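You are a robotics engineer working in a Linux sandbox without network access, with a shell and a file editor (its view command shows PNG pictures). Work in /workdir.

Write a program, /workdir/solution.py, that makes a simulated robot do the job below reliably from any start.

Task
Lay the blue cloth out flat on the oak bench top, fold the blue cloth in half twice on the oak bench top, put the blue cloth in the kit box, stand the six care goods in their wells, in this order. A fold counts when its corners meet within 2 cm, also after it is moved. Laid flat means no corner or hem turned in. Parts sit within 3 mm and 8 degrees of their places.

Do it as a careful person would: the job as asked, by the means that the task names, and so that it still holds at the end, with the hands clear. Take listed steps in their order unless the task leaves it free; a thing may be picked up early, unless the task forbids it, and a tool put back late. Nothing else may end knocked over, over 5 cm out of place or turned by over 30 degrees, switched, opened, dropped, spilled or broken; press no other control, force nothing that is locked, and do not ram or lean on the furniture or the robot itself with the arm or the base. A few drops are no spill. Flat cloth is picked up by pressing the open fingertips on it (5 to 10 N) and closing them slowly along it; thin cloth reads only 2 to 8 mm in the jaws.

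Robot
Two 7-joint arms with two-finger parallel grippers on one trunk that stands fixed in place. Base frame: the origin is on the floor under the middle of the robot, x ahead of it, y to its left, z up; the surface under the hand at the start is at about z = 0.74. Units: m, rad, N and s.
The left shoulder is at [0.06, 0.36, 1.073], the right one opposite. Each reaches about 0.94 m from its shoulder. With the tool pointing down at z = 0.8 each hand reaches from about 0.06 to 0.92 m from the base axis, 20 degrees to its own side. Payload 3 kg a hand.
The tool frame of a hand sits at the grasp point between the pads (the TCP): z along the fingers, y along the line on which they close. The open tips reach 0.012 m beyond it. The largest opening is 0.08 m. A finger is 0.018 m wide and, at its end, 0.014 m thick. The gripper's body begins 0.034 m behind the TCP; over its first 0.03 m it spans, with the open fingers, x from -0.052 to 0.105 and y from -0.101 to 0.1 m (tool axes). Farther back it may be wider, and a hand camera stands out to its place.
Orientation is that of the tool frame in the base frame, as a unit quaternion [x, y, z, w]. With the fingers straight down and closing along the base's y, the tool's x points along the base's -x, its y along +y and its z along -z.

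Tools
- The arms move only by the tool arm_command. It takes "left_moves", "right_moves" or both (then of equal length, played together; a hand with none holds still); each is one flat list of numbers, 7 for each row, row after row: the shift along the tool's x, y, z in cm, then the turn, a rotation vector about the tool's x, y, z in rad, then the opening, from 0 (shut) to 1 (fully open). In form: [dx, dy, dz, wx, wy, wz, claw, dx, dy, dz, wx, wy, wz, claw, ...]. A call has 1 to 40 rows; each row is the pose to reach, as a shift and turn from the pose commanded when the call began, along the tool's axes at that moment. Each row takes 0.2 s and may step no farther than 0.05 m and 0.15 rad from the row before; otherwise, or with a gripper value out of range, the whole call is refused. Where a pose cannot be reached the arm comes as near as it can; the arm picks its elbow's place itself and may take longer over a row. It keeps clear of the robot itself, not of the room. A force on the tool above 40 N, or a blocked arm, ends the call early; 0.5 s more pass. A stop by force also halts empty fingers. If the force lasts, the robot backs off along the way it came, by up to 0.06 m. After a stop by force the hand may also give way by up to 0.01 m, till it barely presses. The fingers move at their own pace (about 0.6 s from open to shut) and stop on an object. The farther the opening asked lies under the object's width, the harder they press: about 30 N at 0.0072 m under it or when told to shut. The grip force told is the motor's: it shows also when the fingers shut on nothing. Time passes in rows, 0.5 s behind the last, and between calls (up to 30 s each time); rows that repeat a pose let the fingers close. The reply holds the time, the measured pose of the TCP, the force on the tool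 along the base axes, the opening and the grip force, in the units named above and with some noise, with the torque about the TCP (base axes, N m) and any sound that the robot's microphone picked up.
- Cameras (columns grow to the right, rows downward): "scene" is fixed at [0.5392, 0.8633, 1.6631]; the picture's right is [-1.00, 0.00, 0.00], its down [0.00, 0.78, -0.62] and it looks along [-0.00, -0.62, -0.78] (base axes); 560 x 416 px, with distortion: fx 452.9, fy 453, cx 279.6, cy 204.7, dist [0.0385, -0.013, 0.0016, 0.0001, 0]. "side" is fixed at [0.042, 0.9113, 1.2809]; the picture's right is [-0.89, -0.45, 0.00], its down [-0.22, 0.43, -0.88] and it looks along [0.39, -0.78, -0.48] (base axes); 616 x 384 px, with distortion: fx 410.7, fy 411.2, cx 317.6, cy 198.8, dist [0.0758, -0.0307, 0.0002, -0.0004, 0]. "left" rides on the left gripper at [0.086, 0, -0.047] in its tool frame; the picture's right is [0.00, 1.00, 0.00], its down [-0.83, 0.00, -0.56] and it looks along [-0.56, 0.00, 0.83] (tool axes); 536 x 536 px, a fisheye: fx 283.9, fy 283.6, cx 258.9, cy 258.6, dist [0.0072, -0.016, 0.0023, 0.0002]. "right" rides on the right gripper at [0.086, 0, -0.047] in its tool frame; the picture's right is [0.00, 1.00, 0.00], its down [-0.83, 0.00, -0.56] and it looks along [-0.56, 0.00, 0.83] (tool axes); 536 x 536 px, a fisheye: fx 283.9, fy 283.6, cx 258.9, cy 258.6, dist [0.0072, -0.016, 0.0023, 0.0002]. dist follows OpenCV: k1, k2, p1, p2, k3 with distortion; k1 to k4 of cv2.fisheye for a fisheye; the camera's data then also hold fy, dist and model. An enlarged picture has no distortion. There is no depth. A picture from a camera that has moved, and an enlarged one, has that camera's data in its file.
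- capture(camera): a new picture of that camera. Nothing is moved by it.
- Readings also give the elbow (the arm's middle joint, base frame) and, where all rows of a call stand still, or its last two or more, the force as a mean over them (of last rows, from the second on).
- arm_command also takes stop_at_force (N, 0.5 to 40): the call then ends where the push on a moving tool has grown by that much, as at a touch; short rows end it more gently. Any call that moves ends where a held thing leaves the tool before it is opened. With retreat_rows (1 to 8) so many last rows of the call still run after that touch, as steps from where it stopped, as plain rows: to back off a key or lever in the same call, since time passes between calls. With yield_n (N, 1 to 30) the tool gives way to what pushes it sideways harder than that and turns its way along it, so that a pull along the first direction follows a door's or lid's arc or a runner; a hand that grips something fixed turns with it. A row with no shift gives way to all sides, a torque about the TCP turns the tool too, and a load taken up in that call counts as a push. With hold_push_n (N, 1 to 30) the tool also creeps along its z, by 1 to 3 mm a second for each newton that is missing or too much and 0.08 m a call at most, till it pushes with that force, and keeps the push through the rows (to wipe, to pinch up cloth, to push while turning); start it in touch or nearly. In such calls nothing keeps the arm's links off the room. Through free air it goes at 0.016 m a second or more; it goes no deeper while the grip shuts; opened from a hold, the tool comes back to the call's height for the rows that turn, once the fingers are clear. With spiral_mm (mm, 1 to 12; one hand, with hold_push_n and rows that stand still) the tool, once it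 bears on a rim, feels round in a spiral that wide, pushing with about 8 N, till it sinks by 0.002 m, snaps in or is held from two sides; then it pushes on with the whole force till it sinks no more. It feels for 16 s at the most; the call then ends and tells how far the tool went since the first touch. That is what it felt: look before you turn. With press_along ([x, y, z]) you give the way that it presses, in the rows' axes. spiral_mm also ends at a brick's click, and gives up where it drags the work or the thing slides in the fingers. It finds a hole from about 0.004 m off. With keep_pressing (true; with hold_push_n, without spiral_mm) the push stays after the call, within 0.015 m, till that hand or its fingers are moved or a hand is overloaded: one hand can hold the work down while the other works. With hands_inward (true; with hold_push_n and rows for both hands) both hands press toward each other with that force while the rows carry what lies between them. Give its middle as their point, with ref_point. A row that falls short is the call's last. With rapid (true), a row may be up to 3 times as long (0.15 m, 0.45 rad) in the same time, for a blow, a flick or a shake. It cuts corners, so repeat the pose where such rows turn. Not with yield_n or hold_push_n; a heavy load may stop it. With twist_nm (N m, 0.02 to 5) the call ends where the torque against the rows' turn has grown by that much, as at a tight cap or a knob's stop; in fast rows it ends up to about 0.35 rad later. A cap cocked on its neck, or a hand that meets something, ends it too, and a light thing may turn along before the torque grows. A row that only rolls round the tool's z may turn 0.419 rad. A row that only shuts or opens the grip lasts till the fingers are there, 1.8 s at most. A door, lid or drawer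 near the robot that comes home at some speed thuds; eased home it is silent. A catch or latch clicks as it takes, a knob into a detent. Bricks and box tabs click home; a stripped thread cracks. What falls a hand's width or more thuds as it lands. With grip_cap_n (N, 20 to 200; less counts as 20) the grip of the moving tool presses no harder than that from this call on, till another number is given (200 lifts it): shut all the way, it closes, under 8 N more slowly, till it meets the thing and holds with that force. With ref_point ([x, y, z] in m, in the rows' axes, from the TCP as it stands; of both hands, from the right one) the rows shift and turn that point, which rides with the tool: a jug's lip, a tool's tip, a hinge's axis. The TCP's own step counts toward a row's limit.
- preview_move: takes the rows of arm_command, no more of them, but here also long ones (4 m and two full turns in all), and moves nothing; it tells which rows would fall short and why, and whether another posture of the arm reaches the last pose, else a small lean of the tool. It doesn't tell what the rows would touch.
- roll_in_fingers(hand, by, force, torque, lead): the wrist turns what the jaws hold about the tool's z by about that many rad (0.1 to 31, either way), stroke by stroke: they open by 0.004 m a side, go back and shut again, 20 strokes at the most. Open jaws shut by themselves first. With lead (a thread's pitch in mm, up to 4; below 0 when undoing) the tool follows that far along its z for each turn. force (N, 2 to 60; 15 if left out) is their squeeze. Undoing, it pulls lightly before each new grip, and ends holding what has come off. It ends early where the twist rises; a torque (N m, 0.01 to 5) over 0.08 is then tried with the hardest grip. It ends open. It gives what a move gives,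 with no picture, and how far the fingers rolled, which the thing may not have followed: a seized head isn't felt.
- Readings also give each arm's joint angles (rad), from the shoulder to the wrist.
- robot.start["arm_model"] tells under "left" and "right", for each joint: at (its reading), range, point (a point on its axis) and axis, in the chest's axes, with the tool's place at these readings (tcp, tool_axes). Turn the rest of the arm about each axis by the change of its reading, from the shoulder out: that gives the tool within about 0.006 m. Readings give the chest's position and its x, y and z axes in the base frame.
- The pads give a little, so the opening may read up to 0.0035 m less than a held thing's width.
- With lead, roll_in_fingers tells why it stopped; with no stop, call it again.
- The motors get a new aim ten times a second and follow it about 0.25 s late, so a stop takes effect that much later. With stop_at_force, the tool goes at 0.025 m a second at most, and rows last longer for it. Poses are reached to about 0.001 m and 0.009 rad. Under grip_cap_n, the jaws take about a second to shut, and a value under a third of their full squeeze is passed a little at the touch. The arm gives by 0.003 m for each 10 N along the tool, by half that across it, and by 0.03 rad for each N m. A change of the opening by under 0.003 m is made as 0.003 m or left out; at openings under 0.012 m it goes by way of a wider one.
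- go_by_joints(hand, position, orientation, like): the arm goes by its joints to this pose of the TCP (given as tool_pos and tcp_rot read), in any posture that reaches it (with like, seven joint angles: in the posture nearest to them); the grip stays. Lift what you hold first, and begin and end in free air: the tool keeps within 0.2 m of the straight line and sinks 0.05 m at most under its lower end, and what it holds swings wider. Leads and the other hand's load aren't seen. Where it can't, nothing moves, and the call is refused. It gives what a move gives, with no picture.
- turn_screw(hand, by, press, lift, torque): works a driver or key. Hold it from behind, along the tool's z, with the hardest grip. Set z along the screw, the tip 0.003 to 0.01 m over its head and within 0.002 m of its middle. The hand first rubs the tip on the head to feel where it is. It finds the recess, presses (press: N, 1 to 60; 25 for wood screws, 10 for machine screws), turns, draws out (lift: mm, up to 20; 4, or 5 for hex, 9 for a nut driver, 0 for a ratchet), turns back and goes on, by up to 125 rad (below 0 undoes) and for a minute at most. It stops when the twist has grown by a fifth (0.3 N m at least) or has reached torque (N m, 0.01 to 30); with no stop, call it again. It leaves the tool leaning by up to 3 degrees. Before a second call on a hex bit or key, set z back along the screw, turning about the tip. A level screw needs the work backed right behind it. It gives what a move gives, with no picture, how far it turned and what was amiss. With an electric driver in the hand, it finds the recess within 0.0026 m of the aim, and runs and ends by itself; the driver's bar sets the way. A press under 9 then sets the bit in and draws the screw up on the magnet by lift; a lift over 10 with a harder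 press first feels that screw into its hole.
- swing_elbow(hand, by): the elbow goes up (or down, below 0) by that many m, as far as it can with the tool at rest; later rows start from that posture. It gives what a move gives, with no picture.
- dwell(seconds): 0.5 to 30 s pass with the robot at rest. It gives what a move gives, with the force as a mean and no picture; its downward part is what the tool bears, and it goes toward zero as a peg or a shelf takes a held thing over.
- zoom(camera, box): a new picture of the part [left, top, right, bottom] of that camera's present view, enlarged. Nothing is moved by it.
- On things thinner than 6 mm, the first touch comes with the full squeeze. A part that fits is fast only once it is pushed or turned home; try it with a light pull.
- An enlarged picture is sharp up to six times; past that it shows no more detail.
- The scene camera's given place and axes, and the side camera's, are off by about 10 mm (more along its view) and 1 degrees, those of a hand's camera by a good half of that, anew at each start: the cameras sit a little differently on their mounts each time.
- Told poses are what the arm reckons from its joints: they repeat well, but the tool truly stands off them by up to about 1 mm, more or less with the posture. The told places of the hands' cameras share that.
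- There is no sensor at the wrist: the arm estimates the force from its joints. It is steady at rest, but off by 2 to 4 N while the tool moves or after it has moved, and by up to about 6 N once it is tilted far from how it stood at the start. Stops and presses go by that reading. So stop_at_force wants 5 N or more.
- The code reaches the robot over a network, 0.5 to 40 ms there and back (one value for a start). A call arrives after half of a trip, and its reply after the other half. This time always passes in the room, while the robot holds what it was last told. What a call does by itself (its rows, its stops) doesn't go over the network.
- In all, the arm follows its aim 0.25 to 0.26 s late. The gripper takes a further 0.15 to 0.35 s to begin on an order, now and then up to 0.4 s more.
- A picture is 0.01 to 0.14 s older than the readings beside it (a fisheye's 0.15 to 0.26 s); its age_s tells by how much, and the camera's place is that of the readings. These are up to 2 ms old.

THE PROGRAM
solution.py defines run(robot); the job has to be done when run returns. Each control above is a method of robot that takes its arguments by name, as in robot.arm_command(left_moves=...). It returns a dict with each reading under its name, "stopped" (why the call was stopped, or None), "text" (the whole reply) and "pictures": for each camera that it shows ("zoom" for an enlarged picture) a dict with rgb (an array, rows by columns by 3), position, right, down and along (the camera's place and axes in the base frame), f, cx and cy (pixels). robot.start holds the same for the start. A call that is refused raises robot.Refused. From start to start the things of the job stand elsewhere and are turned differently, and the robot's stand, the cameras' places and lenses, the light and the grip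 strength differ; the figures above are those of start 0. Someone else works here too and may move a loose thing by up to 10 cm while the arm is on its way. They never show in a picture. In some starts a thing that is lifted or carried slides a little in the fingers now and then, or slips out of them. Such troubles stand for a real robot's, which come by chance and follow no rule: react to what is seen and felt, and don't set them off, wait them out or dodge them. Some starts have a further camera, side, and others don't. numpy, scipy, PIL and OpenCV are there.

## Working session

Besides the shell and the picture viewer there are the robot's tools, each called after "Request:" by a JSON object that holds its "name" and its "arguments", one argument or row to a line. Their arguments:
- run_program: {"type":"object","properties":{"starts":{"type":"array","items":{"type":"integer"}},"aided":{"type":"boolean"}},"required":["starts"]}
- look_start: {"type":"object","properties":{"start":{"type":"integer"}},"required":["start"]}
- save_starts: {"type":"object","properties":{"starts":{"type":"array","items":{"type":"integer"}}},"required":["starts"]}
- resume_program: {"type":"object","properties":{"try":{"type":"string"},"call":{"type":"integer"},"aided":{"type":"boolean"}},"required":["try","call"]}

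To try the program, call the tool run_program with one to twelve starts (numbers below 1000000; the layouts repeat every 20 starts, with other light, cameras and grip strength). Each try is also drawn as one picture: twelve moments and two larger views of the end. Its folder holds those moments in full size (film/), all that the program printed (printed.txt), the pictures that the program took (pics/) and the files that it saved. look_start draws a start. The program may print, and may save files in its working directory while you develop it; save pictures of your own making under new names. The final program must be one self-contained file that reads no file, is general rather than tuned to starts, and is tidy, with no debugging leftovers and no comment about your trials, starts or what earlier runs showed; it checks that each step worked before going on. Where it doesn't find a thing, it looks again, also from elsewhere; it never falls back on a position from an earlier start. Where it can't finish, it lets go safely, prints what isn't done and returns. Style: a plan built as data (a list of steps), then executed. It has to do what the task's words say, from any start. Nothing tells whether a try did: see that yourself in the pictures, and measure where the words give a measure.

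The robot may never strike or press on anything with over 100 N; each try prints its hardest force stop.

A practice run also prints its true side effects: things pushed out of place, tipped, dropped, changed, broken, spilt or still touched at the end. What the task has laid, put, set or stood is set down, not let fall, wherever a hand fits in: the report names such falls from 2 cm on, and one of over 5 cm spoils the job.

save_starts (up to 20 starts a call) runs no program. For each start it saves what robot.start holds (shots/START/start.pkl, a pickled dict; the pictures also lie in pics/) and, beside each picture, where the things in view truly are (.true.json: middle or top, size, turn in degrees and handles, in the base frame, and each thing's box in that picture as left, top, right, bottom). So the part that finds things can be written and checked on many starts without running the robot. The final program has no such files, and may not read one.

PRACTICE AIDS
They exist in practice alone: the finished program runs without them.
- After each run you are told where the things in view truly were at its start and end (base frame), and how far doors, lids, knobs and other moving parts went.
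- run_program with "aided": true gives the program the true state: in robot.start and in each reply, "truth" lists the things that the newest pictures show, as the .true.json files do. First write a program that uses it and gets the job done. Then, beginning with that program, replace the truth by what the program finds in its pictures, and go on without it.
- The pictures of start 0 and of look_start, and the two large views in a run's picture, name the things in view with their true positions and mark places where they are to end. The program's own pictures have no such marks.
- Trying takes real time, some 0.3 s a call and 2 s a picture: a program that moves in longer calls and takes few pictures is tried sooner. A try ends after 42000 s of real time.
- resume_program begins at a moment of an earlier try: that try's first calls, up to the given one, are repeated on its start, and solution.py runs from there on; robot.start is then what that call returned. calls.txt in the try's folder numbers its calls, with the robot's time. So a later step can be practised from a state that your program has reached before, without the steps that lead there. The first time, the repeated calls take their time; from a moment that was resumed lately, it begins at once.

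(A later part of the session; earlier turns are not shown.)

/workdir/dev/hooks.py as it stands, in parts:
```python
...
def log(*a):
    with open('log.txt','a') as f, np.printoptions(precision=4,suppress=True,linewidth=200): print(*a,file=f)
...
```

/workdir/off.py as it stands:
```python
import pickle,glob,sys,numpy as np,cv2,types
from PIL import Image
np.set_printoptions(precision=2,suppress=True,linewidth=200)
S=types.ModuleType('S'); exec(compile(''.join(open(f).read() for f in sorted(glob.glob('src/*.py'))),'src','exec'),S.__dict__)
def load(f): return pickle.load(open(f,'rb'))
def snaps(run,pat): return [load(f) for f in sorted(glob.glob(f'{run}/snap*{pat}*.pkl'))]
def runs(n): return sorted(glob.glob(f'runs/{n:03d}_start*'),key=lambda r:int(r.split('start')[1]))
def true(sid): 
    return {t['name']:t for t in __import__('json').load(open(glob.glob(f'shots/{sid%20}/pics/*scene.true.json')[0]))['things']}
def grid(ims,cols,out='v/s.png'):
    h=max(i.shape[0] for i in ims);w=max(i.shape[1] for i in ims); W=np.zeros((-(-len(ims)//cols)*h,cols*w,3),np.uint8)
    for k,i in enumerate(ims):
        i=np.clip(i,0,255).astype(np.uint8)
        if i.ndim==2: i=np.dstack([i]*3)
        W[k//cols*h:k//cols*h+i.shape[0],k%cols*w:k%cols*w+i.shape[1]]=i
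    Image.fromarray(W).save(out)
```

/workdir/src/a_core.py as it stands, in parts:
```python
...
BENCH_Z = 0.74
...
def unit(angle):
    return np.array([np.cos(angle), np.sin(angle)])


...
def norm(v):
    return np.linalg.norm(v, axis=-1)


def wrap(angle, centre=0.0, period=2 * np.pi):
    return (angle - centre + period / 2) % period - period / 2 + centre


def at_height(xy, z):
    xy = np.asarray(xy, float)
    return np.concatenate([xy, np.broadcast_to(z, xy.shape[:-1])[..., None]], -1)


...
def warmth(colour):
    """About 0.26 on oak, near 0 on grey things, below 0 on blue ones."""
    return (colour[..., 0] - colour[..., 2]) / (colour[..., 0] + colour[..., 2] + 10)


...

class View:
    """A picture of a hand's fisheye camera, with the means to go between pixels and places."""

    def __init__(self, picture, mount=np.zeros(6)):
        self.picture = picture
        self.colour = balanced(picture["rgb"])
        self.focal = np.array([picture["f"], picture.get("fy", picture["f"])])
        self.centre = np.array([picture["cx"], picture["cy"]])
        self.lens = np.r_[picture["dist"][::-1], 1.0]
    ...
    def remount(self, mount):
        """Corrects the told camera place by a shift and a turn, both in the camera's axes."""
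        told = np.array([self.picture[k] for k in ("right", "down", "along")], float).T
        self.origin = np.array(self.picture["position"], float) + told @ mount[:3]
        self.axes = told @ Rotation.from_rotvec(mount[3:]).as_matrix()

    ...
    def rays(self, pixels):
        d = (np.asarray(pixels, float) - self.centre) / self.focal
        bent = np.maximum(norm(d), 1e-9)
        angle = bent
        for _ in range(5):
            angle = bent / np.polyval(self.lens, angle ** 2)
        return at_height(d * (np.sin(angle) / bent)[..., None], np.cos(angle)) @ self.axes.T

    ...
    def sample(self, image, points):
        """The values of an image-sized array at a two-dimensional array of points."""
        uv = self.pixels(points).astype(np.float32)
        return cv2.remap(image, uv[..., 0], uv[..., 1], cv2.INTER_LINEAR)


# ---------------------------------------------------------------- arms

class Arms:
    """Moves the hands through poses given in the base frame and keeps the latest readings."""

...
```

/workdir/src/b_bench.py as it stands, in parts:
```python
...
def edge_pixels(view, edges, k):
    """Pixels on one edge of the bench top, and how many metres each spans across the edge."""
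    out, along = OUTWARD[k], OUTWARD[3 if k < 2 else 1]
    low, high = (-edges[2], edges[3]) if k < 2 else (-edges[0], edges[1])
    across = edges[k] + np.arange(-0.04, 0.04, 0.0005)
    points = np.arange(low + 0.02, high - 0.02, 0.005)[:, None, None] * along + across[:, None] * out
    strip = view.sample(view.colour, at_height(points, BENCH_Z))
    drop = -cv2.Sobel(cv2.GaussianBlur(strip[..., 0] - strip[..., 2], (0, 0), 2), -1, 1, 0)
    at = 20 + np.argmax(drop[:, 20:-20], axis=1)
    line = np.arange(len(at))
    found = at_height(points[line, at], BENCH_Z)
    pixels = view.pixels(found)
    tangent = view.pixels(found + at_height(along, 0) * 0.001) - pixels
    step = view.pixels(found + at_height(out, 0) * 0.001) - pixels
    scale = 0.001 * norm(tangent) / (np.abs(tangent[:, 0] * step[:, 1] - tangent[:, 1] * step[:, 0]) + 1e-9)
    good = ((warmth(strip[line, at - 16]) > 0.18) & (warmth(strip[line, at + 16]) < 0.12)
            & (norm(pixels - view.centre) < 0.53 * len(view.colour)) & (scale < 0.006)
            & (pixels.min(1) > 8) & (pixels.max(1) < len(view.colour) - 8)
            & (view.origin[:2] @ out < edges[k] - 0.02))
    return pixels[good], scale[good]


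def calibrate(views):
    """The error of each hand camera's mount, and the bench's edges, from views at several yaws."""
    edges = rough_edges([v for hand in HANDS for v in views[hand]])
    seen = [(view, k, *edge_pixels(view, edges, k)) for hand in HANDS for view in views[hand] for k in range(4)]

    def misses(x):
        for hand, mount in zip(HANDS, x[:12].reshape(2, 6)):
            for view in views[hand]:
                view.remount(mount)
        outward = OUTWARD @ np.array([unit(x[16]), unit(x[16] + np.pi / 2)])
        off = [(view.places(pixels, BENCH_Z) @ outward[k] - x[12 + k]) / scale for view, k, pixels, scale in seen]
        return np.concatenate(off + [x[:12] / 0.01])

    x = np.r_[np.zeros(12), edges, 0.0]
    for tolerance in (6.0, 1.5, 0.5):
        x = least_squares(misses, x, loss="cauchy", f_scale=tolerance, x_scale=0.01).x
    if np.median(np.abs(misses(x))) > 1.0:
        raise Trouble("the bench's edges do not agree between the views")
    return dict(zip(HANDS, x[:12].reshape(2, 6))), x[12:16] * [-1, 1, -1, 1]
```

View /workdir/v/s.png

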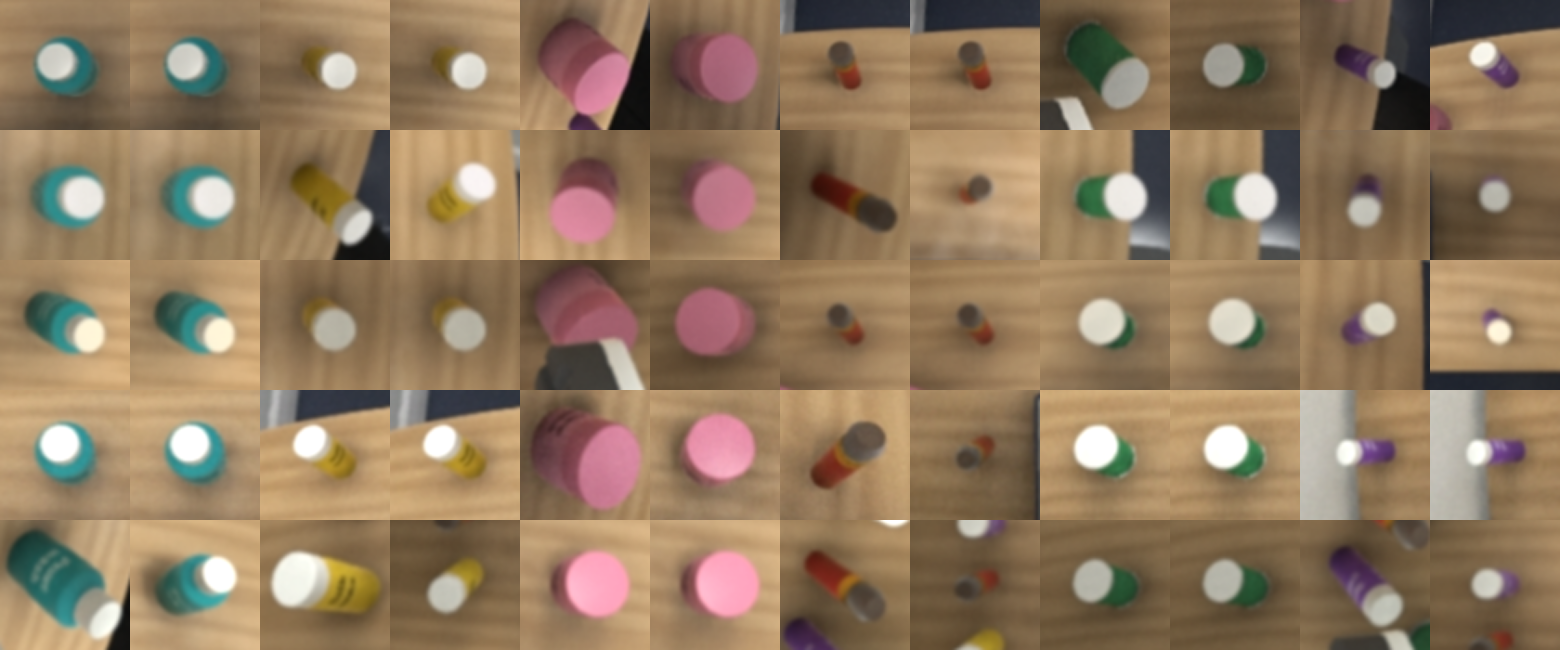

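```bash
cd /workdir && python3 - <<'EOF'
s=open('src/a_core.py').read()
s=s.replace('''        return cv2.remap(image, uv[..., 0], uv[..., 1], cv2.INTER_LINEAR)
''','''        return cv2.remap(image, uv[..., 0], uv[..., 1], cv2.INTER_LINEAR)

    def plan(self, low, high, z, grain):
        """The level plane at height z seen from above: cell [i, j] lies at low + grain * (i, j)."""
        grid = np.meshgrid(*(np.arange(a, b, grain) for a, b in zip(low, high)), indexing="ij")
        return self.sample(self.colour, at_height(np.stack(grid, -1), z))
''')
s=s.replace('''class View:''','''def outlines(mask, low, grain):
    """The outer outlines of a plan's mask, as places, with their areas."""
    found = cv2.findContours(mask.astype(np.uint8), cv2.RETR_EXTERNAL, cv2.CHAIN_APPROX_NONE)[0]
    return [(c[:, 0, ::-1] * grain + low, cv2.contourArea(c) * grain ** 2) for c in found]


class View:''')
open('src/a_core.py','w').write(s)
s=open('src/b_bench.py').read()
s=s.replace('''        x = least_squares(misses, x, loss="cauchy", f_scale=tolerance, x_scale=0.01).x''','''        x = least_squares(misses, x, bounds=(start - 0.05, start + 0.05), loss="cauchy", f_scale=tolerance,
                          x_scale=0.01).x''').replace('x = np.r_[np.zeros(12), edges, 0.0]','x = start = np.r_[np.zeros(12), edges, 0.0]')
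open('src/b_bench.py','w').write(s)
EOF
cat > src/c_find.py <<'EOF'

# ---------------------------------------------------------------- finding the wells and the goods

INSERT_Z = 0.766
WELL_FLOOR_Z = 0.744
WELL_PLAY = 0.0015              # a well is this much wider than its good

# hue in degrees; band: how far up the body has that hue; crown: width of the top face
Good = namedtuple("Good", "name hue saturation band width height crown")
GOODS = [
    Good("pink polish jar", 338, 0.22, 0.042, 0.038, 0.042, 0.038),
    Good("green silk reel", 138, 0.30, 0.042, 0.025, 0.046, 0.025),
    Good("purple pearl vial", 282, 0.28, 0.038, 0.016, 0.050, 0.016),
    Good("yellow wax stick", 49, 0.62, 0.042, 0.020, 0.056, 0.020),
    Good("red dusting brush", 6, 0.55, 0.030, 0.014, 0.057, 0.014),
    Good("teal wash bottle", 178, 0.30, 0.054, 0.031, 0.070, 0.020),
]


def find_wells(view, low, high, grain=0.0004):
    """The empty wells in a part of the bench, narrowest first, as rows of x, y and width."""
    plan = view.plan(low, high, INSERT_Z, grain)
    grey = plan.mean(-1)
    size = int(0.044 / grain) | 1
    rim = cv2.blur(cv2.morphologyEx(grey, cv2.MORPH_CLOSE, np.ones((size, size))), (15, 15))
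    dark = (grey < 0.76 * rim).astype(np.uint8)
    _, labels, stats, centres = cv2.connectedComponentsWithStats(dark)
    wells = []
    for (_, _, w, h, area), centre in zip(stats[1:], centres[1:]):
        width = 2 * grain * np.sqrt(area / np.pi)
        if 0.011 < width < 0.048 and 0.62 < area / max(w, h) ** 2 < 0.86:
            xy = low + grain * centre[::-1]
            xy, width, cream = fit_well(view, xy, width)
            if cream:
                wells.append([*xy, width])
    return np.array(sorted(wells, key=lambda well: well[2])).reshape(-1, 3)


def fit_well(view, xy, width):
    """Fits a circle to where a well's dark meets the cream insert."""
    spokes = unit(np.linspace(0, 2 * np.pi, 48, endpoint=False)).T
    radii = width / 2 + np.arange(-0.003, 0.004, 0.0001)
    fan = view.sample(view.colour, at_height(xy + spokes[:, None] * radii[:, None], INSERT_Z))
    rise = cv2.Sobel(cv2.blur(fan.mean(-1), (7, 1)), -1, 1, 0)
    rim = xy + spokes * radii[np.argmax(rise, axis=1), None]
    fit = least_squares(lambda c: norm(rim - c[:2]) - c[2], [*xy, width / 2], loss="cauchy", f_scale=0.0003).x
    around = fan[:, -1]
    cream = (np.abs(warmth(around) - 0.08) < 0.08) & (around[:, 1] > 0.91 * around[:, 0]) & (around[:, 1] > 55)
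    round_ = np.median(np.abs(norm(rim - fit[:2]) - fit[2])) < 0.0008
    return fit[:2], 2 * fit[2], round_ and cream.mean() > 0.75


def refine_mount(views, sightings, mount):
    """Improves a camera's mount until the six wells fall on the same places in all its views."""
    pixels = [view.pixels(at_height(wells[:, :2], INSERT_Z)) for view, wells in zip(views, sightings)]

    def places(trial):
        for view in views:
            view.remount(trial)
        return np.array([view.places(uv, INSERT_Z) for view, uv in zip(views, pixels)])

    def misses(trial):
        found = places(trial)
        return np.r_[(found - found.mean(0)).ravel() / 0.0002, (trial - mount) / 0.003]

    better = least_squares(misses, mount, loss="soft_l1", x_scale=0.003).x
    return better, places(better).mean(0)


def hue_mask(view, good):
    hue, saturation, value = np.moveaxis(cv2.cvtColor(view.colour, cv2.COLOR_RGB2HSV), -1, 0)
    spread = 7 if 30 < good.hue < 60 else 14 if good.hue < 30 else 19
    return (np.abs(wrap(hue - good.hue, 0, 360)) < spread) & (saturation > good.saturation) & (value > 30)


def sightings_of(view, good):
    """Patches of a good's hue and about its size: the pixel at the middle of each, and how well it fits."""
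    mask = cv2.morphologyEx(hue_mask(view, good).astype(np.uint8), cv2.MORPH_CLOSE, np.ones((3, 3)))
    _, _, stats, centres = cv2.connectedComponentsWithStats(mask)
    found = []
    for area, pixel in zip(stats[1:, cv2.CC_STAT_AREA], centres[1:]):
        ray = view.rays(pixel)
        if area >= 10 and ray[2] < -0.3:
            distance = (BENCH_Z + good.band / 2 - view.origin[2]) / ray[2]
            shown = good.width * good.band * norm(ray[:2]) - np.pi / 4 * ray[2] * (
                good.width ** 2 - (good.crown ** 2 if good.band < good.height else 0))
            ratio = area * (distance / view.focal[0]) ** 2 / max(shown, 1e-4)
            if 0.2 < ratio < 2.0:
                found.append((pixel, min(ratio, 1 / ratio)))
    return found


def find_good(views, good, edges):
    """Where most views see this good on the bench, or None."""
    votes = np.array([[*view.places(pixel, BENCH_Z + good.band / 2), fit / norm(view.rays(pixel)[:2] + 1)]
                      for view in views for pixel, fit in sightings_of(view, good)]).reshape(-1, 3)
    votes = votes[(votes[:, :2] > edges[[0, 2]]).all(1) & (votes[:, :2] < edges[[1, 3]]).all(1)]
    if not len(votes):
        return None
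    weights = votes[:, 2] * (norm(votes[:, None, :2] - votes[:, :2]) < 0.02)
    return np.average(votes[:, :2], axis=0, weights=weights[np.argmax(weights.sum(1))])


def fit_crown(view, good, xy, span=0.008, grain=0.00025):
    """The middle of a standing good's top face near xy, and how clearly its rim shows."""
    half = span + good.crown / 2 + 0.002
    plan = np.log(view.plan(xy - half, xy + half, BENCH_Z + good.height, grain) + 10)
    plan = np.dstack([plan.mean(-1), 2 * (plan - plan.mean(-1, keepdims=True))])
    slope = [cv2.GaussianBlur(cv2.Sobel(plan, -1, *d), (0, 0), 1.5) / (8000 * grain) for d in ((0, 1), (1, 0))]
    cells = int(2 * span / grain)
    score = np.zeros((cells, cells), np.float32)
    for u in unit(np.linspace(0, 2 * np.pi, 60, endpoint=False)).T:
        i, j = np.round((half - span + u * good.crown / 2) / grain).astype(int)
        score += np.sqrt(norm((u[0] * slope[0] + u[1] * slope[1])[i:i + cells, j:j + cells])) / 60
    best = np.unravel_index(np.argmax(score), score.shape)
    return xy - span + grain * np.array(best), float(score[best])

EOF
cat > t4.py <<'EOF'
from off import *
import time
M={}
for r in runs(6):
    sid=int(r.split('start')[1]); t=time.time()
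    V={h:[S.View(d['pic']) for d in snaps(r,'cal?_'+h)] for h in S.HANDS}
    m,e=S.calibrate(V); T=true(sid); B=np.array(T['oak bench top']['top'][:2])
    n=[len(S.find_wells(v,e[[0,2]],e[[1,3]],.001)) for v in V['right']]
    c=B+[-.09,-.323]
    N=[S.View(d['pic'],m['right']) for d in snaps(r,'near?_right')]
    W=[S.find_wells(v,c-.13,c+.13) for v in N]
    if min(map(len,W))<6 or max(map(len,W))>6: print(sid,n,[len(w) for w in W]); continue
    m2,P=S.refine_mount(N,W,m['right']); W2=np.array([S.find_wells(v,c-.13,c+.13) for v in N])
    M[sid]={'left':m['left'],'right':m2}
    print(sid,n,'dmount',(m2-m['right'])*1000,'res',round(np.abs(W2[...,:2]-P).max()*1000,2),'w',W2[...,2].mean(0)*1000,'mean',(P.mean(0)-c)*1000,'span',round(S.norm(P[0]-P[1])*1000,1))
    for v in V['right']: v.remount(m2)
    G=[S.View(d['pic'],m2) for d in snaps(r,'goods?_right')]
    out=[]
    for g in S.GOODS:
        p=S.find_good(V['right']+V['left'],g,e); tr=np.array(T[g.name]['centre'][:2])
        v=min(G+V['right']+N,key=lambda v:S.norm(v.origin[:2]-tr)+(v.pixels([*tr,.79])[1]>340))
        q,sc=S.fit_crown(v,g,tr+[.003,-.002])
        out.append(f"{None if p is None else np.round((p-tr)*1000)} {np.round((q-tr)*1000,1)} {sc:.2f}")
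    print('    ',' | '.join(out))
pickle.dump(M,open('mounts6.pkl','wb'))
EOF
python3 t4.py
```

```text
0 [6, 6, 6] dmount [-0.61  1.   -3.37 -0.29  1.3  -5.53] res 0.22 w [14.64 17.71 21.59 26.68 32.7  39.58] mean [5.06 0.01] span 121.6
     [-3. -3.] [0.2 0.7] 0.37 | [4. 6.] [ 1.2 -0.2] 0.53 | [ 2. -0.] [ 0.5 -1.8] 0.47 | [-1.  2.] [0.5 1.2] 0.50 | [ 3. -1.] [ 3.  -0.3] 0.43 | [2. 1.] [2.  0.8] 0.66
1 [6, 3, 6] dmount [ 0.48 -1.18  4.31  0.43 -0.23  3.28] res 0.27 w [14.1  17.11 20.87 25.98 31.69 38.58] mean [2.43 0.5 ] span 119.1
     [-1. -6.] [-2.   0.3] 0.36 | [6. 3.] [-0.3  1.7] 0.49 | [-1. -4.] [-2.   0.3] 0.48 | [3. 6.] [-1.5  2.2] 0.41 | [-2.  4.] [-0.5 -0.5] 0.36 | [ 1. -0.] [0.7 1. ] 0.59
2 [6, 6, 6] dmount [  2.52  17.67 -27.71  -0.    -2.22   2.45] res 0.24 w [14.26 17.08 20.89 26.09 31.95 38.69] mean [ 3.97 -2.59] span 119.3
     [-5.  2.] [ 1. -1.] 0.39 | [4. 7.] [-0.3  0.5] 0.45 | [4. 4.] [-0.3 -0.8] 0.43 | [ 5. -6.] [ 0.7 -2.3] 0.48 | [2. 1.] [ 0.7 -2. ] 0.38 | [4. 0.] [-0.3 -1. ] 0.44
3 [6, 6, 6] dmount [-0.73  0.75 -2.31  0.76  1.06 -2.42] res 0.21 w [14.52 17.54 21.38 26.27 32.33 39.22] mean [ 5.23 -0.66] span 120.5
     [-2.  1.] [0.8 1. ] 0.43 | [9. 4.] [ 1.2 -0.8] 0.51 | [3. 2.] [ 0.5 -0.5] 0.47 | [3. 7.] [1.5 0.5] 0.46 | [4. 3.] [ 4.2 -3. ] 0.41 | [3. 1.] [5.2 0.2] 0.56
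5 [6, 6, 6] dmount [-0.05  1.61 -2.98  1.26  2.74 -6.78] res 0.26 w [14.66 17.46 21.53 26.5  32.49 39.39] mean [ 5.05 -0.93] span 121.0
     [-3. -2.] [-0.5  0.3] 0.41 | [8. 3.] [ 0.7 -0.5] 0.47 | [7. 7.] [0.7 0. ] 0.48 | [6. 3.] [1.7 1. ] 0.49 | [4. 2.] [3.7 2. ] 0.52 | [3. 2.] [5.  1.7] 0.54
7 [6, 6, 6] dmount [  2.15  21.92 -36.07   1.02   2.15  -5.95] res 0.37 w [14.5  17.62 21.57 26.46 32.52 39.71] mean [ 3.07 -0.87] span 121.8
     [-8. -3.] [-4.  0.] 0.42 | [ 4. -2.] [-1.3 -2.3] 0.49 | [ 2. -6.] [-3.3 -0. ] 0.47 | [ 1. -2.] [-3.3 -1.3] 0.44 | [1. 0.] [-1.5  1. ] 0.41 | [-3. -1.] [ 1.2 -2.2] 0.52
8 [6, 6, 6] dmount [ -0.87  21.62 -37.71   1.1    0.89  -1.28] res 0.22 w [14.59 17.46 21.82 26.77 32.74 39.94] mean [ 3.8  -0.03] span 123.1
     [-11.   5.] [-2.3  1.8] 0.39 | [5. 2.] [-1.  0.] 0.46 | [-1.  2.] [-2.3  0.7] 0.40 | [14. 27.] [-1.3  0.5] 0.45 | [-0.  1.] [-1.8  2.2] 0.35 | [-4.  4.] [ 2.7 -1.3] 0.45
11 [6, 3, 6] dmount [-0.47  2.08 -6.83  1.4   2.3  -2.94] res 0.37 w [14.68 17.83 21.88 27.12 32.93 40.21] mean [ 5.22 -0.55] span 123.4
     [-3. -7.] [0. 0.] 0.39 | [3. 0.] [ 0.5 -2.5] 0.42 | [0. 4.] [0.5 2.3] 0.40 | [ 2. -1.] [-1.  -1.2] 0.40 | [ 1. -2.] [ 0.7 -1. ] 0.43 | [2. 3.] [4.  1.2] 0.46
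12 [6, 6, 6] dmount [-1.27  3.05 -6.54  2.44  0.25  0.5 ] res 0.34 w [14.35 17.32 21.31 26.58 32.5  39.3 ] mean [ 3.48 -2.04] span 121.0
     [-1. -4.] [-1.2 -1.8] 0.38 | [ 0. 14.] [0.5 0.5] 0.49 | [ 1. 13.] [-1.  0.] 0.41 | [-0. 12.] [-0.2 -0.8] 0.48 | [0. 5.] [1.  0.2] 0.40 | [-2.  5.] [-1.8 -4. ] 0.45
15 [6, 6, 6] dmount [-2.74  2.22 -7.14  2.25  5.18 -1.68] res 0.32 w [14.59 17.74 21.7  27.   33.67 40.27] mean [ 3.9  -0.22] span 124.0
     [-5.  5.] [-2.8  1.5] 0.36 | [-2.  5.] [ 1.8 -0.3] 0.47 | [-1.  2.] [-0.8 -0.3] 0.42 | [-1. 13.] [0.2 0.7] 0.42 | [0. 2.] [1.  0.5] 0.40 | [-0. -0.] [-1.   4.5] 0.41
16 [6, 0, 6] dmount [ 0.33  1.4  -3.43  0.74 -0.81  2.48] res 0.29 w [14.49 17.58 21.36 26.31 32.37 39.2 ] mean [3.01 0.21] span 120.8
     [-4.  1.] [-2.   1.5] 0.43 | [2. 7.] [-1.   1.2] 0.52 | [-2.  0.] [-2.5  0.5] 0.32 | [3. 3.] [-1.8  0.5] 0.45 | [-1.  1.] [-2.5  2.5] 0.40 | [2. 3.] [0.  1.7] 0.63
17 [6, 6, 6] dmount [-0.67  1.6  -4.7   1.14 -0.11 -0.53] res 0.21 w [14.45 17.35 21.43 26.48 32.81 39.47] mean [4.18 0.47] span 122.2
     [-6. -4.] [-0.5  2.2] 0.41 | [4. 5.] [-0.3  0.2] 0.45 | [2. 3.] [-0.5 -0.3] 0.45 | [2. 7.] [-0.8 -1. ] 0.51 | [1. 3.] [-1.5  2.7] 0.38 | [2. 5.] [ 1.2 -3. ] 0.47
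```

```bash
cd /workdir && python3 - <<'EOF'
s=open('src/b_bench.py').read()
s=s.replace('''    """Pixels on one edge of the bench top, and how many metres each spans across the edge."""''','''    """Pixels that lie on one edge of the bench top."""''')
a=s.index('    found = at_height(points[line, at], BENCH_Z)'); b=s.index('    good = (')
s=s[:a]+'''    pixels = view.pixels(at_height(points[line, at], BENCH_Z))
    near = norm(points[line, at] - view.origin[:2]) < 2.2 * (view.origin[2] - BENCH_Z)
'''+s[b:]
s=s.replace('& (scale < 0.006)','& near').replace('return pixels[good], scale[good]','return pixels[good]').replace('*edge_pixels(view, edges, k))','edge_pixels(view, edges, k))')
s=s.replace('''        off = [(view.places(pixels, BENCH_Z) @ outward[k] - x[12 + k]) / scale for view, k, pixels, scale in seen]
        return np.concatenate(off + [x[:12] / 0.01])
''','''        off = [x[:12] / 0.01]
        for view, k, pixels in seen:
            normal = at_height(outward[k] * (view.origin[2] - BENCH_Z), x[12 + k] - view.origin[:2] @ outward[k])
            off.append(view.rays(pixels) @ normal * view.focal[0] / norm(normal))
        return np.concatenate(off)
''')
open('src/b_bench.py','w').write(s)
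s=open('src/c_find.py').read()
s=s.replace('''        return np.r_[(found - found.mean(0)).ravel() / 0.0002, (trial - mount) / 0.003]''','''        height = np.mean([view.origin[2] for view in views]) - INSERT_Z
        return np.r_[(found - found.mean(0)).ravel() / (0.001 * height), (trial - mount) / 0.003]''')
open('src/c_find.py','w').write(s)
EOF
cat > t1.py <<'EOF'
from off import *
import time
M={}
for r in runs(6):
    sid=int(r.split('start')[1]); t=time.time(); st=load(f'shots/{sid}/start.pkl')
    V={h:[S.View(d['pic']) for d in snaps(r,'cal?_'+h)]+[S.View(st['pictures'][h])] for h in S.HANDS}
    m,e=S.calibrate(V)
    B=np.array(true(sid)['oak bench top']['top']); T=np.array([B[0]-.34,B[0]+.34,B[1]-.59,B[1]+.59])
    V2={h:[S.View(d['pic']) for d in snaps(r,h) if d['pic'].get('model')=='fisheye'] for h in S.HANDS}
    m2,e2=S.calibrate(V2); M[sid]=m2
    c=B[:2]+[-.09,-.323]; N=[v for v in V2['right']]; W=[S.find_wells(v,c-.13,c+.13) for v in N]
    N,W=zip(*[(v,w) for v,w in zip(N,W) if len(w)==6]); m3,P=S.refine_mount(N,W,m2['right']); M[sid]={'left':m2['left'],'right':m3}
    print(sid,(e-T)*1000,(e2-T)*1000,'dL',(m2['left']-m['left'])*1000,'dR',(m2['right']-m['right'])*1000,'wells',len(N),(m3-m2['right'])*1000,round(S.norm(P[0]-P[1])*1000,1),(P.mean(0)-c)*1000)
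pickle.dump(M,open('mounts6.pkl','wb'))
EOF
python3 t1.py
```

```text
0 [-8.38  9.02 -8.19  8.79] [-8.88 10.01 -9.04  9.6 ] dL [ 0.25  0.28 -0.71  0.14 -0.39  0.03] dR [-0.61  0.47 -0.93  0.34  0.61  0.47] wells 8 [-0.62  0.13 -2.57 -1.9   2.54  0.2 ] 121.8 [ 4.99 -0.13]
1 [-11.18   8.96 -10.49  10.21] [-11.12   7.9   -8.4   10.26] dL [-0.77  0.07  0.48  0.48  1.22  0.93] dR [-0.24  0.19  0.55  0.28  0.68  1.45] wells 7 [ 0.88 -0.27 -0.96 -1.85 -0.39 -2.38] 121.3 [2.27 0.23]
2 [-9.26  9.01 -8.54  9.62] [-9.37  9.15 -9.6   9.4 ] dL [ 0.33 -0.04 -0.18  0.28 -0.46 -0.38] dR [-0.64  0.44 -0.28  0.71  0.68 -0.64] wells 8 [-0.85  1.05 -3.54  0.33  2.8  -0.38] 122.1 [ 4.12 -2.27]
3 [-8.26 10.25 -8.3  10.79] [-8.32 10.53 -8.48 10.76] dL [-0.32 -0.25  0.04 -0.5   0.39  0.39] dR [-0.04  0.01 -0.45  0.28 -0.31  0.42] wells 8 [-1.    0.43 -3.12 -1.35  2.36  0.6 ] 122.0 [ 5.25 -0.59]
5 [-7.69  9.63 -8.59  8.26] [-8.36 10.47 -9.06  9.33] dL [ 0.67  0.91 -0.88  1.   -0.8  -0.32] dR [ 0.01  0.11 -0.32 -0.38  0.09 -0.2 ] wells 8 [ 0.22  0.62 -2.94 -0.33 -0.14 -0.16] 121.9 [ 5.26 -0.91]
7 [-10.54   7.39  -6.18   9.06] [-12.34   9.98 -10.05   9.8 ] dL [-1.58  0.32 -2.04 -0.22  3.08 -1.21] dR [-0.33  0.43 -2.64 -0.24  0.65 -1.21] wells 8 [-0.46  0.74 -1.62 -0.08  3.34 -4.6 ] 122.1 [ 2.96 -0.97]
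8 [-11.65  10.57  -7.91  11.73] [-10.96  10.16  -8.01  10.5 ] dL [-0.91 -0.52  0.4   0.17  1.46 -1.22] dR [-1.24 -2.18 -0.01 -2.07  1.58 -0.26] wells 8 [-1.26  0.91 -3.28 -1.    3.61  0.02] 122.4 [ 3.72 -0.06]
11 [-9.9   8.46 -9.97  8.14] [-9.41  7.94 -9.32  7.88] dL [-0.05 -1.01  0.56 -0.98 -0.18 -0.36] dR [ 0.27 -0.55  0.48 -0.44 -0.5   0.44] wells 7 [-0.13  0.86 -2.85 -0.77  1.18  0.57] 121.7 [ 4.96 -0.86]
12 [-10.66  10.96  -9.63  11.82] [-10.43   8.84  -9.05  11.35] dL [-0.18  0.1   0.65  0.84  0.34 -0.22] dR [ 0.35  0.21  0.91  1.29 -0.5  -0.39] wells 8 [-1.08  0.93 -3.66 -0.06  1.37  1.3 ] 122.4 [ 3.59 -2.21]
15 [-11.45  11.31  -9.82  12.04] [-10.34   8.89  -8.74   9.8 ] dL [-0.46 -0.63  2.09 -0.19  1.45 -0.85] dR [-1.1   0.02  1.97  3.6   1.54 -1.25] wells 8 [-0.75  1.72 -3.21  0.6   3.09 -0.8 ] 122.2 [ 3.77 -0.44]
16 [-11.52   9.21  -9.01   9.86] [-10.96   7.33  -7.57  10.36] dL [-0.8  -0.41  0.78  0.3   1.24  1.13] dR [ 1.02 -0.29  0.78 -0.07 -0.95  1.43] wells 7 [ 0.41  0.47 -2.57 -1.49 -0.42 -0.04] 121.8 [2.98 0.12]
17 [-10.83   8.62  -8.58   9.3 ] [-10.25   7.85  -7.97   8.95] dL [-0.32  0.34  0.91  0.86  0.52  0.18] dR [ 0.11 -0.66  0.38 -0.24 -0.46  0.8 ] wells 8 [-0.67  0.81 -3.18 -0.86  2.37  0.33] 122.1 [4.05 0.36]
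```

```bash
cd /workdir && sed -i 's/^INSERT_Z = 0.766/INSERT_Z = 0.7635/' src/c_find.py && python3 - <<'EOF'
from off import *
ims=[]
for f in ['runs/005_start1/snap07_laid_side.pkl','runs/005_start4/snap07_laid_side.pkl']:
    ims.append(cv2.resize(load(f)['pic']['rgb'],None,fx=1.3,fy=1.3,interpolation=cv2.INTER_CUBIC))
for f in ['runs/005_start1/snap02_pinch_left.pkl','runs/004_start1/snap03_caught_right.pkl']:
    ims.append(load(f)['pic']['rgb'])
grid(ims,2)
EOF
```

```text
(no output)
```

View /workdir/v/s.png

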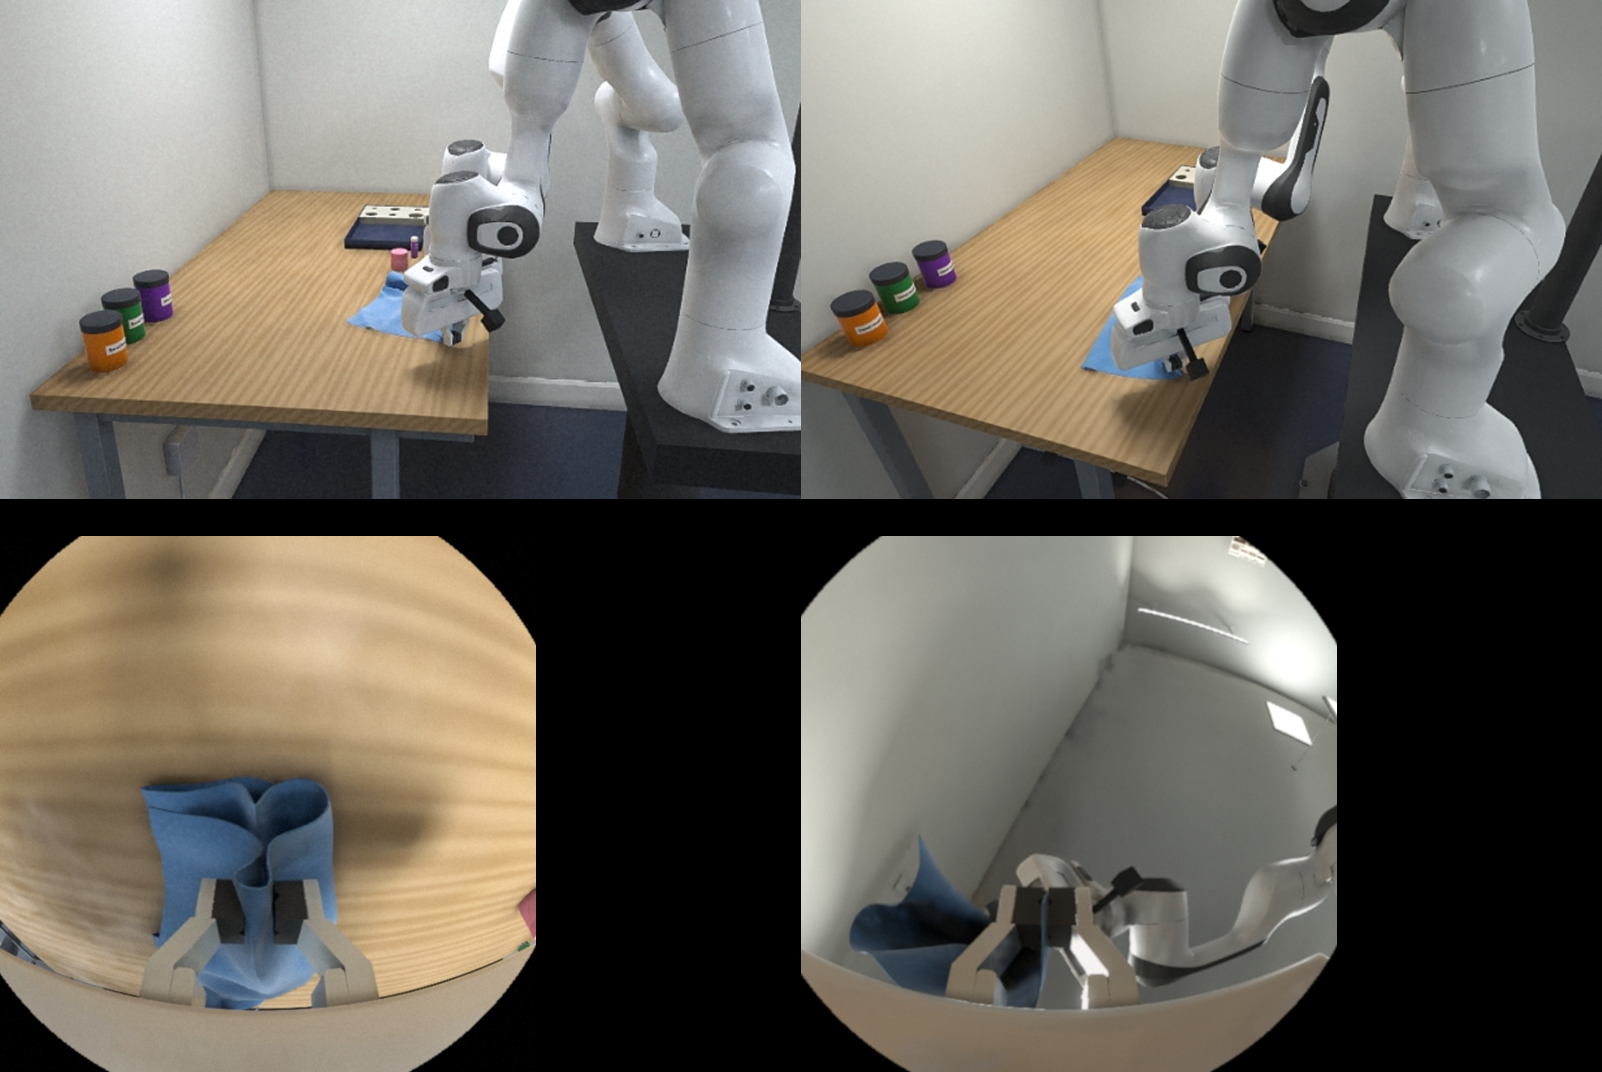

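```bash
cd /workdir && python3 - <<'EOF'
from off import *
ims=[load('runs/006_start16/snap015_goods0_right.pkl')['pic']['rgb'],load('runs/006_start16/snap008_near0_right.pkl')['pic']['rgb'],load('runs/006_start17/snap006_cal2_right.pkl')['pic']['rgb']]
for s in (16,17,18):
    p=load(f'shots/{s}/start.pkl')['pictures']; ims.append(p.get('side',p['scene'])['rgb'])
grid(ims,3)
EOF
```

```text
(no output)
```

View /workdir/v/s.png

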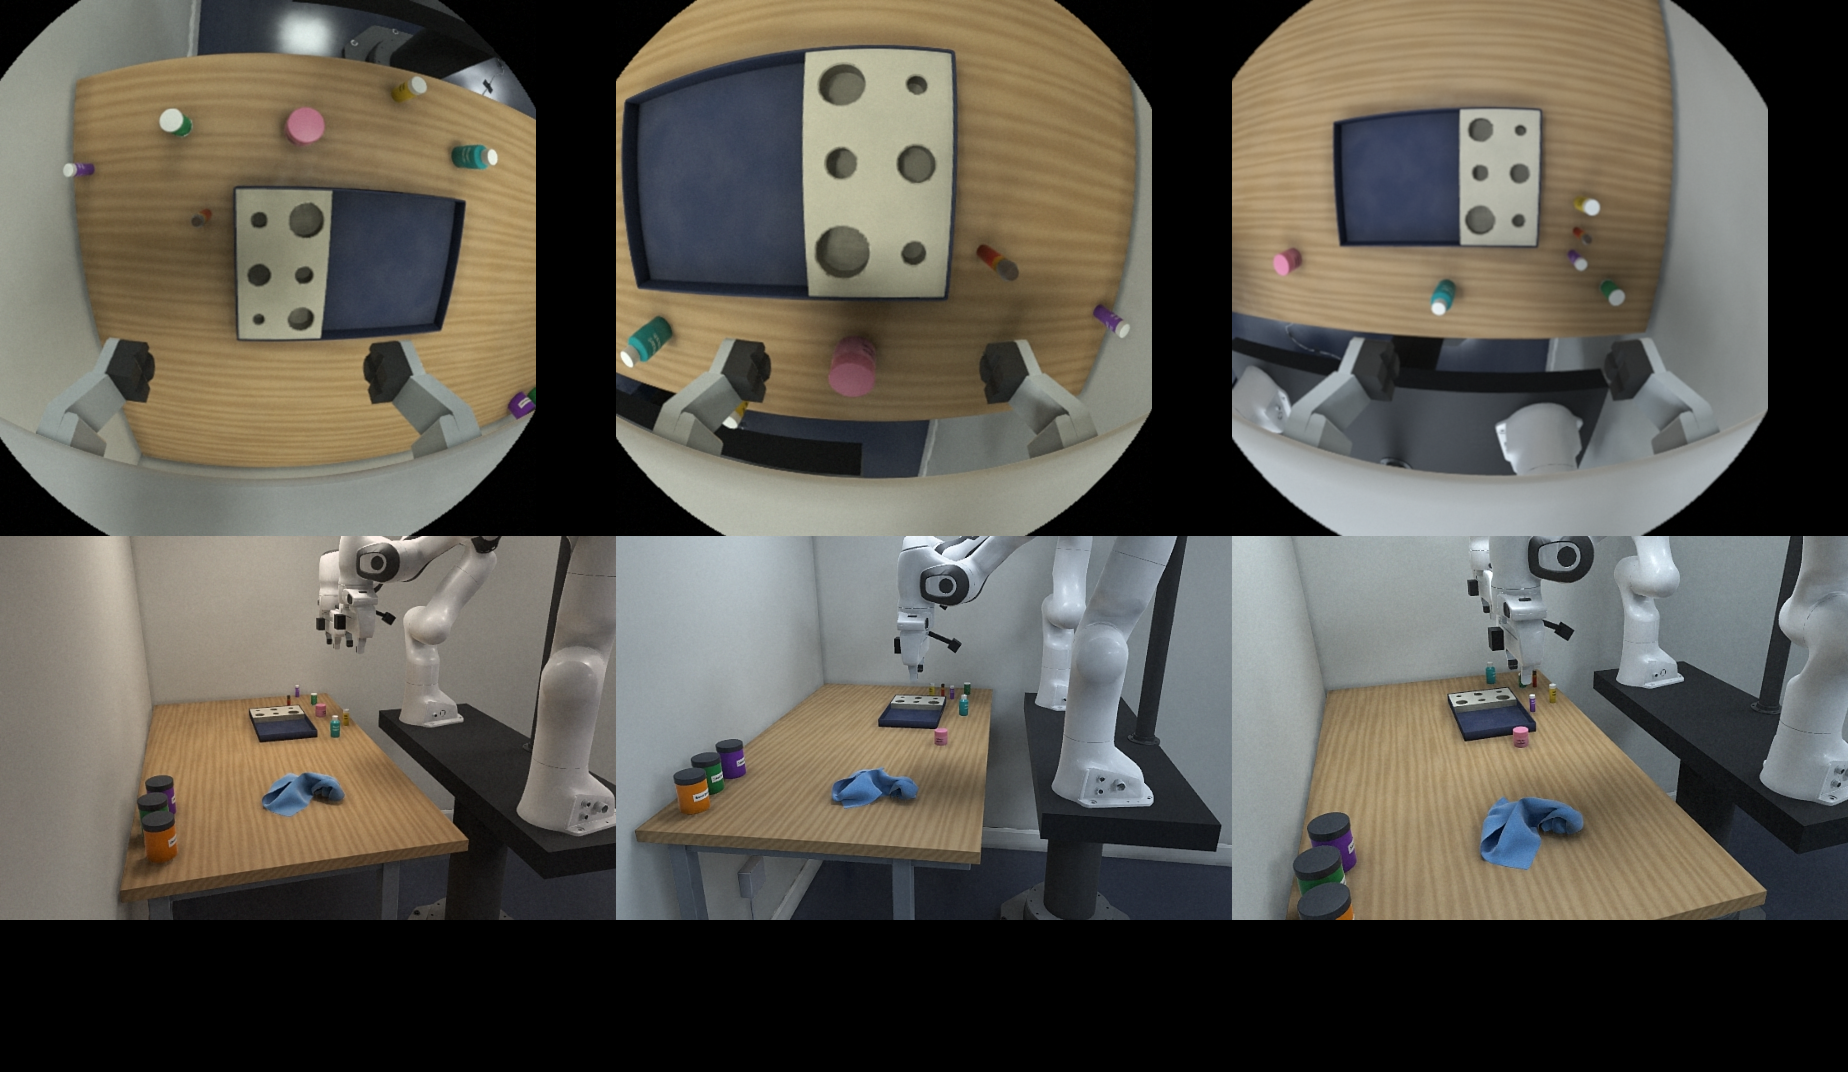

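```bash
cd /workdir && python3 - <<'EOF'
from off import *
M=load('mounts6.pkl'); ims=[]
for sid,pat in ((16,'goods0_right'),(1,'cal2_right'),(12,'cal0_right'),(12,'cal2_right')):
    B=true(sid)['oak bench top']['top']; v=S.View(snaps(f'runs/006_start{sid}',pat)[0]['pic'],M[sid]['right'])
    for z in (0.,.10):
        im=v.plan([-.3,B[1]-.75],[.5,B[1]-.45],z,.002).copy()
        for k in range(-2,3): im[::4,75+k*10]=(255,0,0) if k==0 else (0,255,0)
        ims.append(im)
    print(v.origin,B)
grid(ims,8)
EOF
```

```text
[ 0.44 -0.54  1.07] [0.64, -0.19, 0.74]
[ 0.56 -0.27  1.15] [0.74, -0.14, 0.74]
[ 0.56 -0.26  1.14] [0.79, 0.01, 0.74]
[ 0.56 -0.26  1.14] [0.79, 0.01, 0.74]
```

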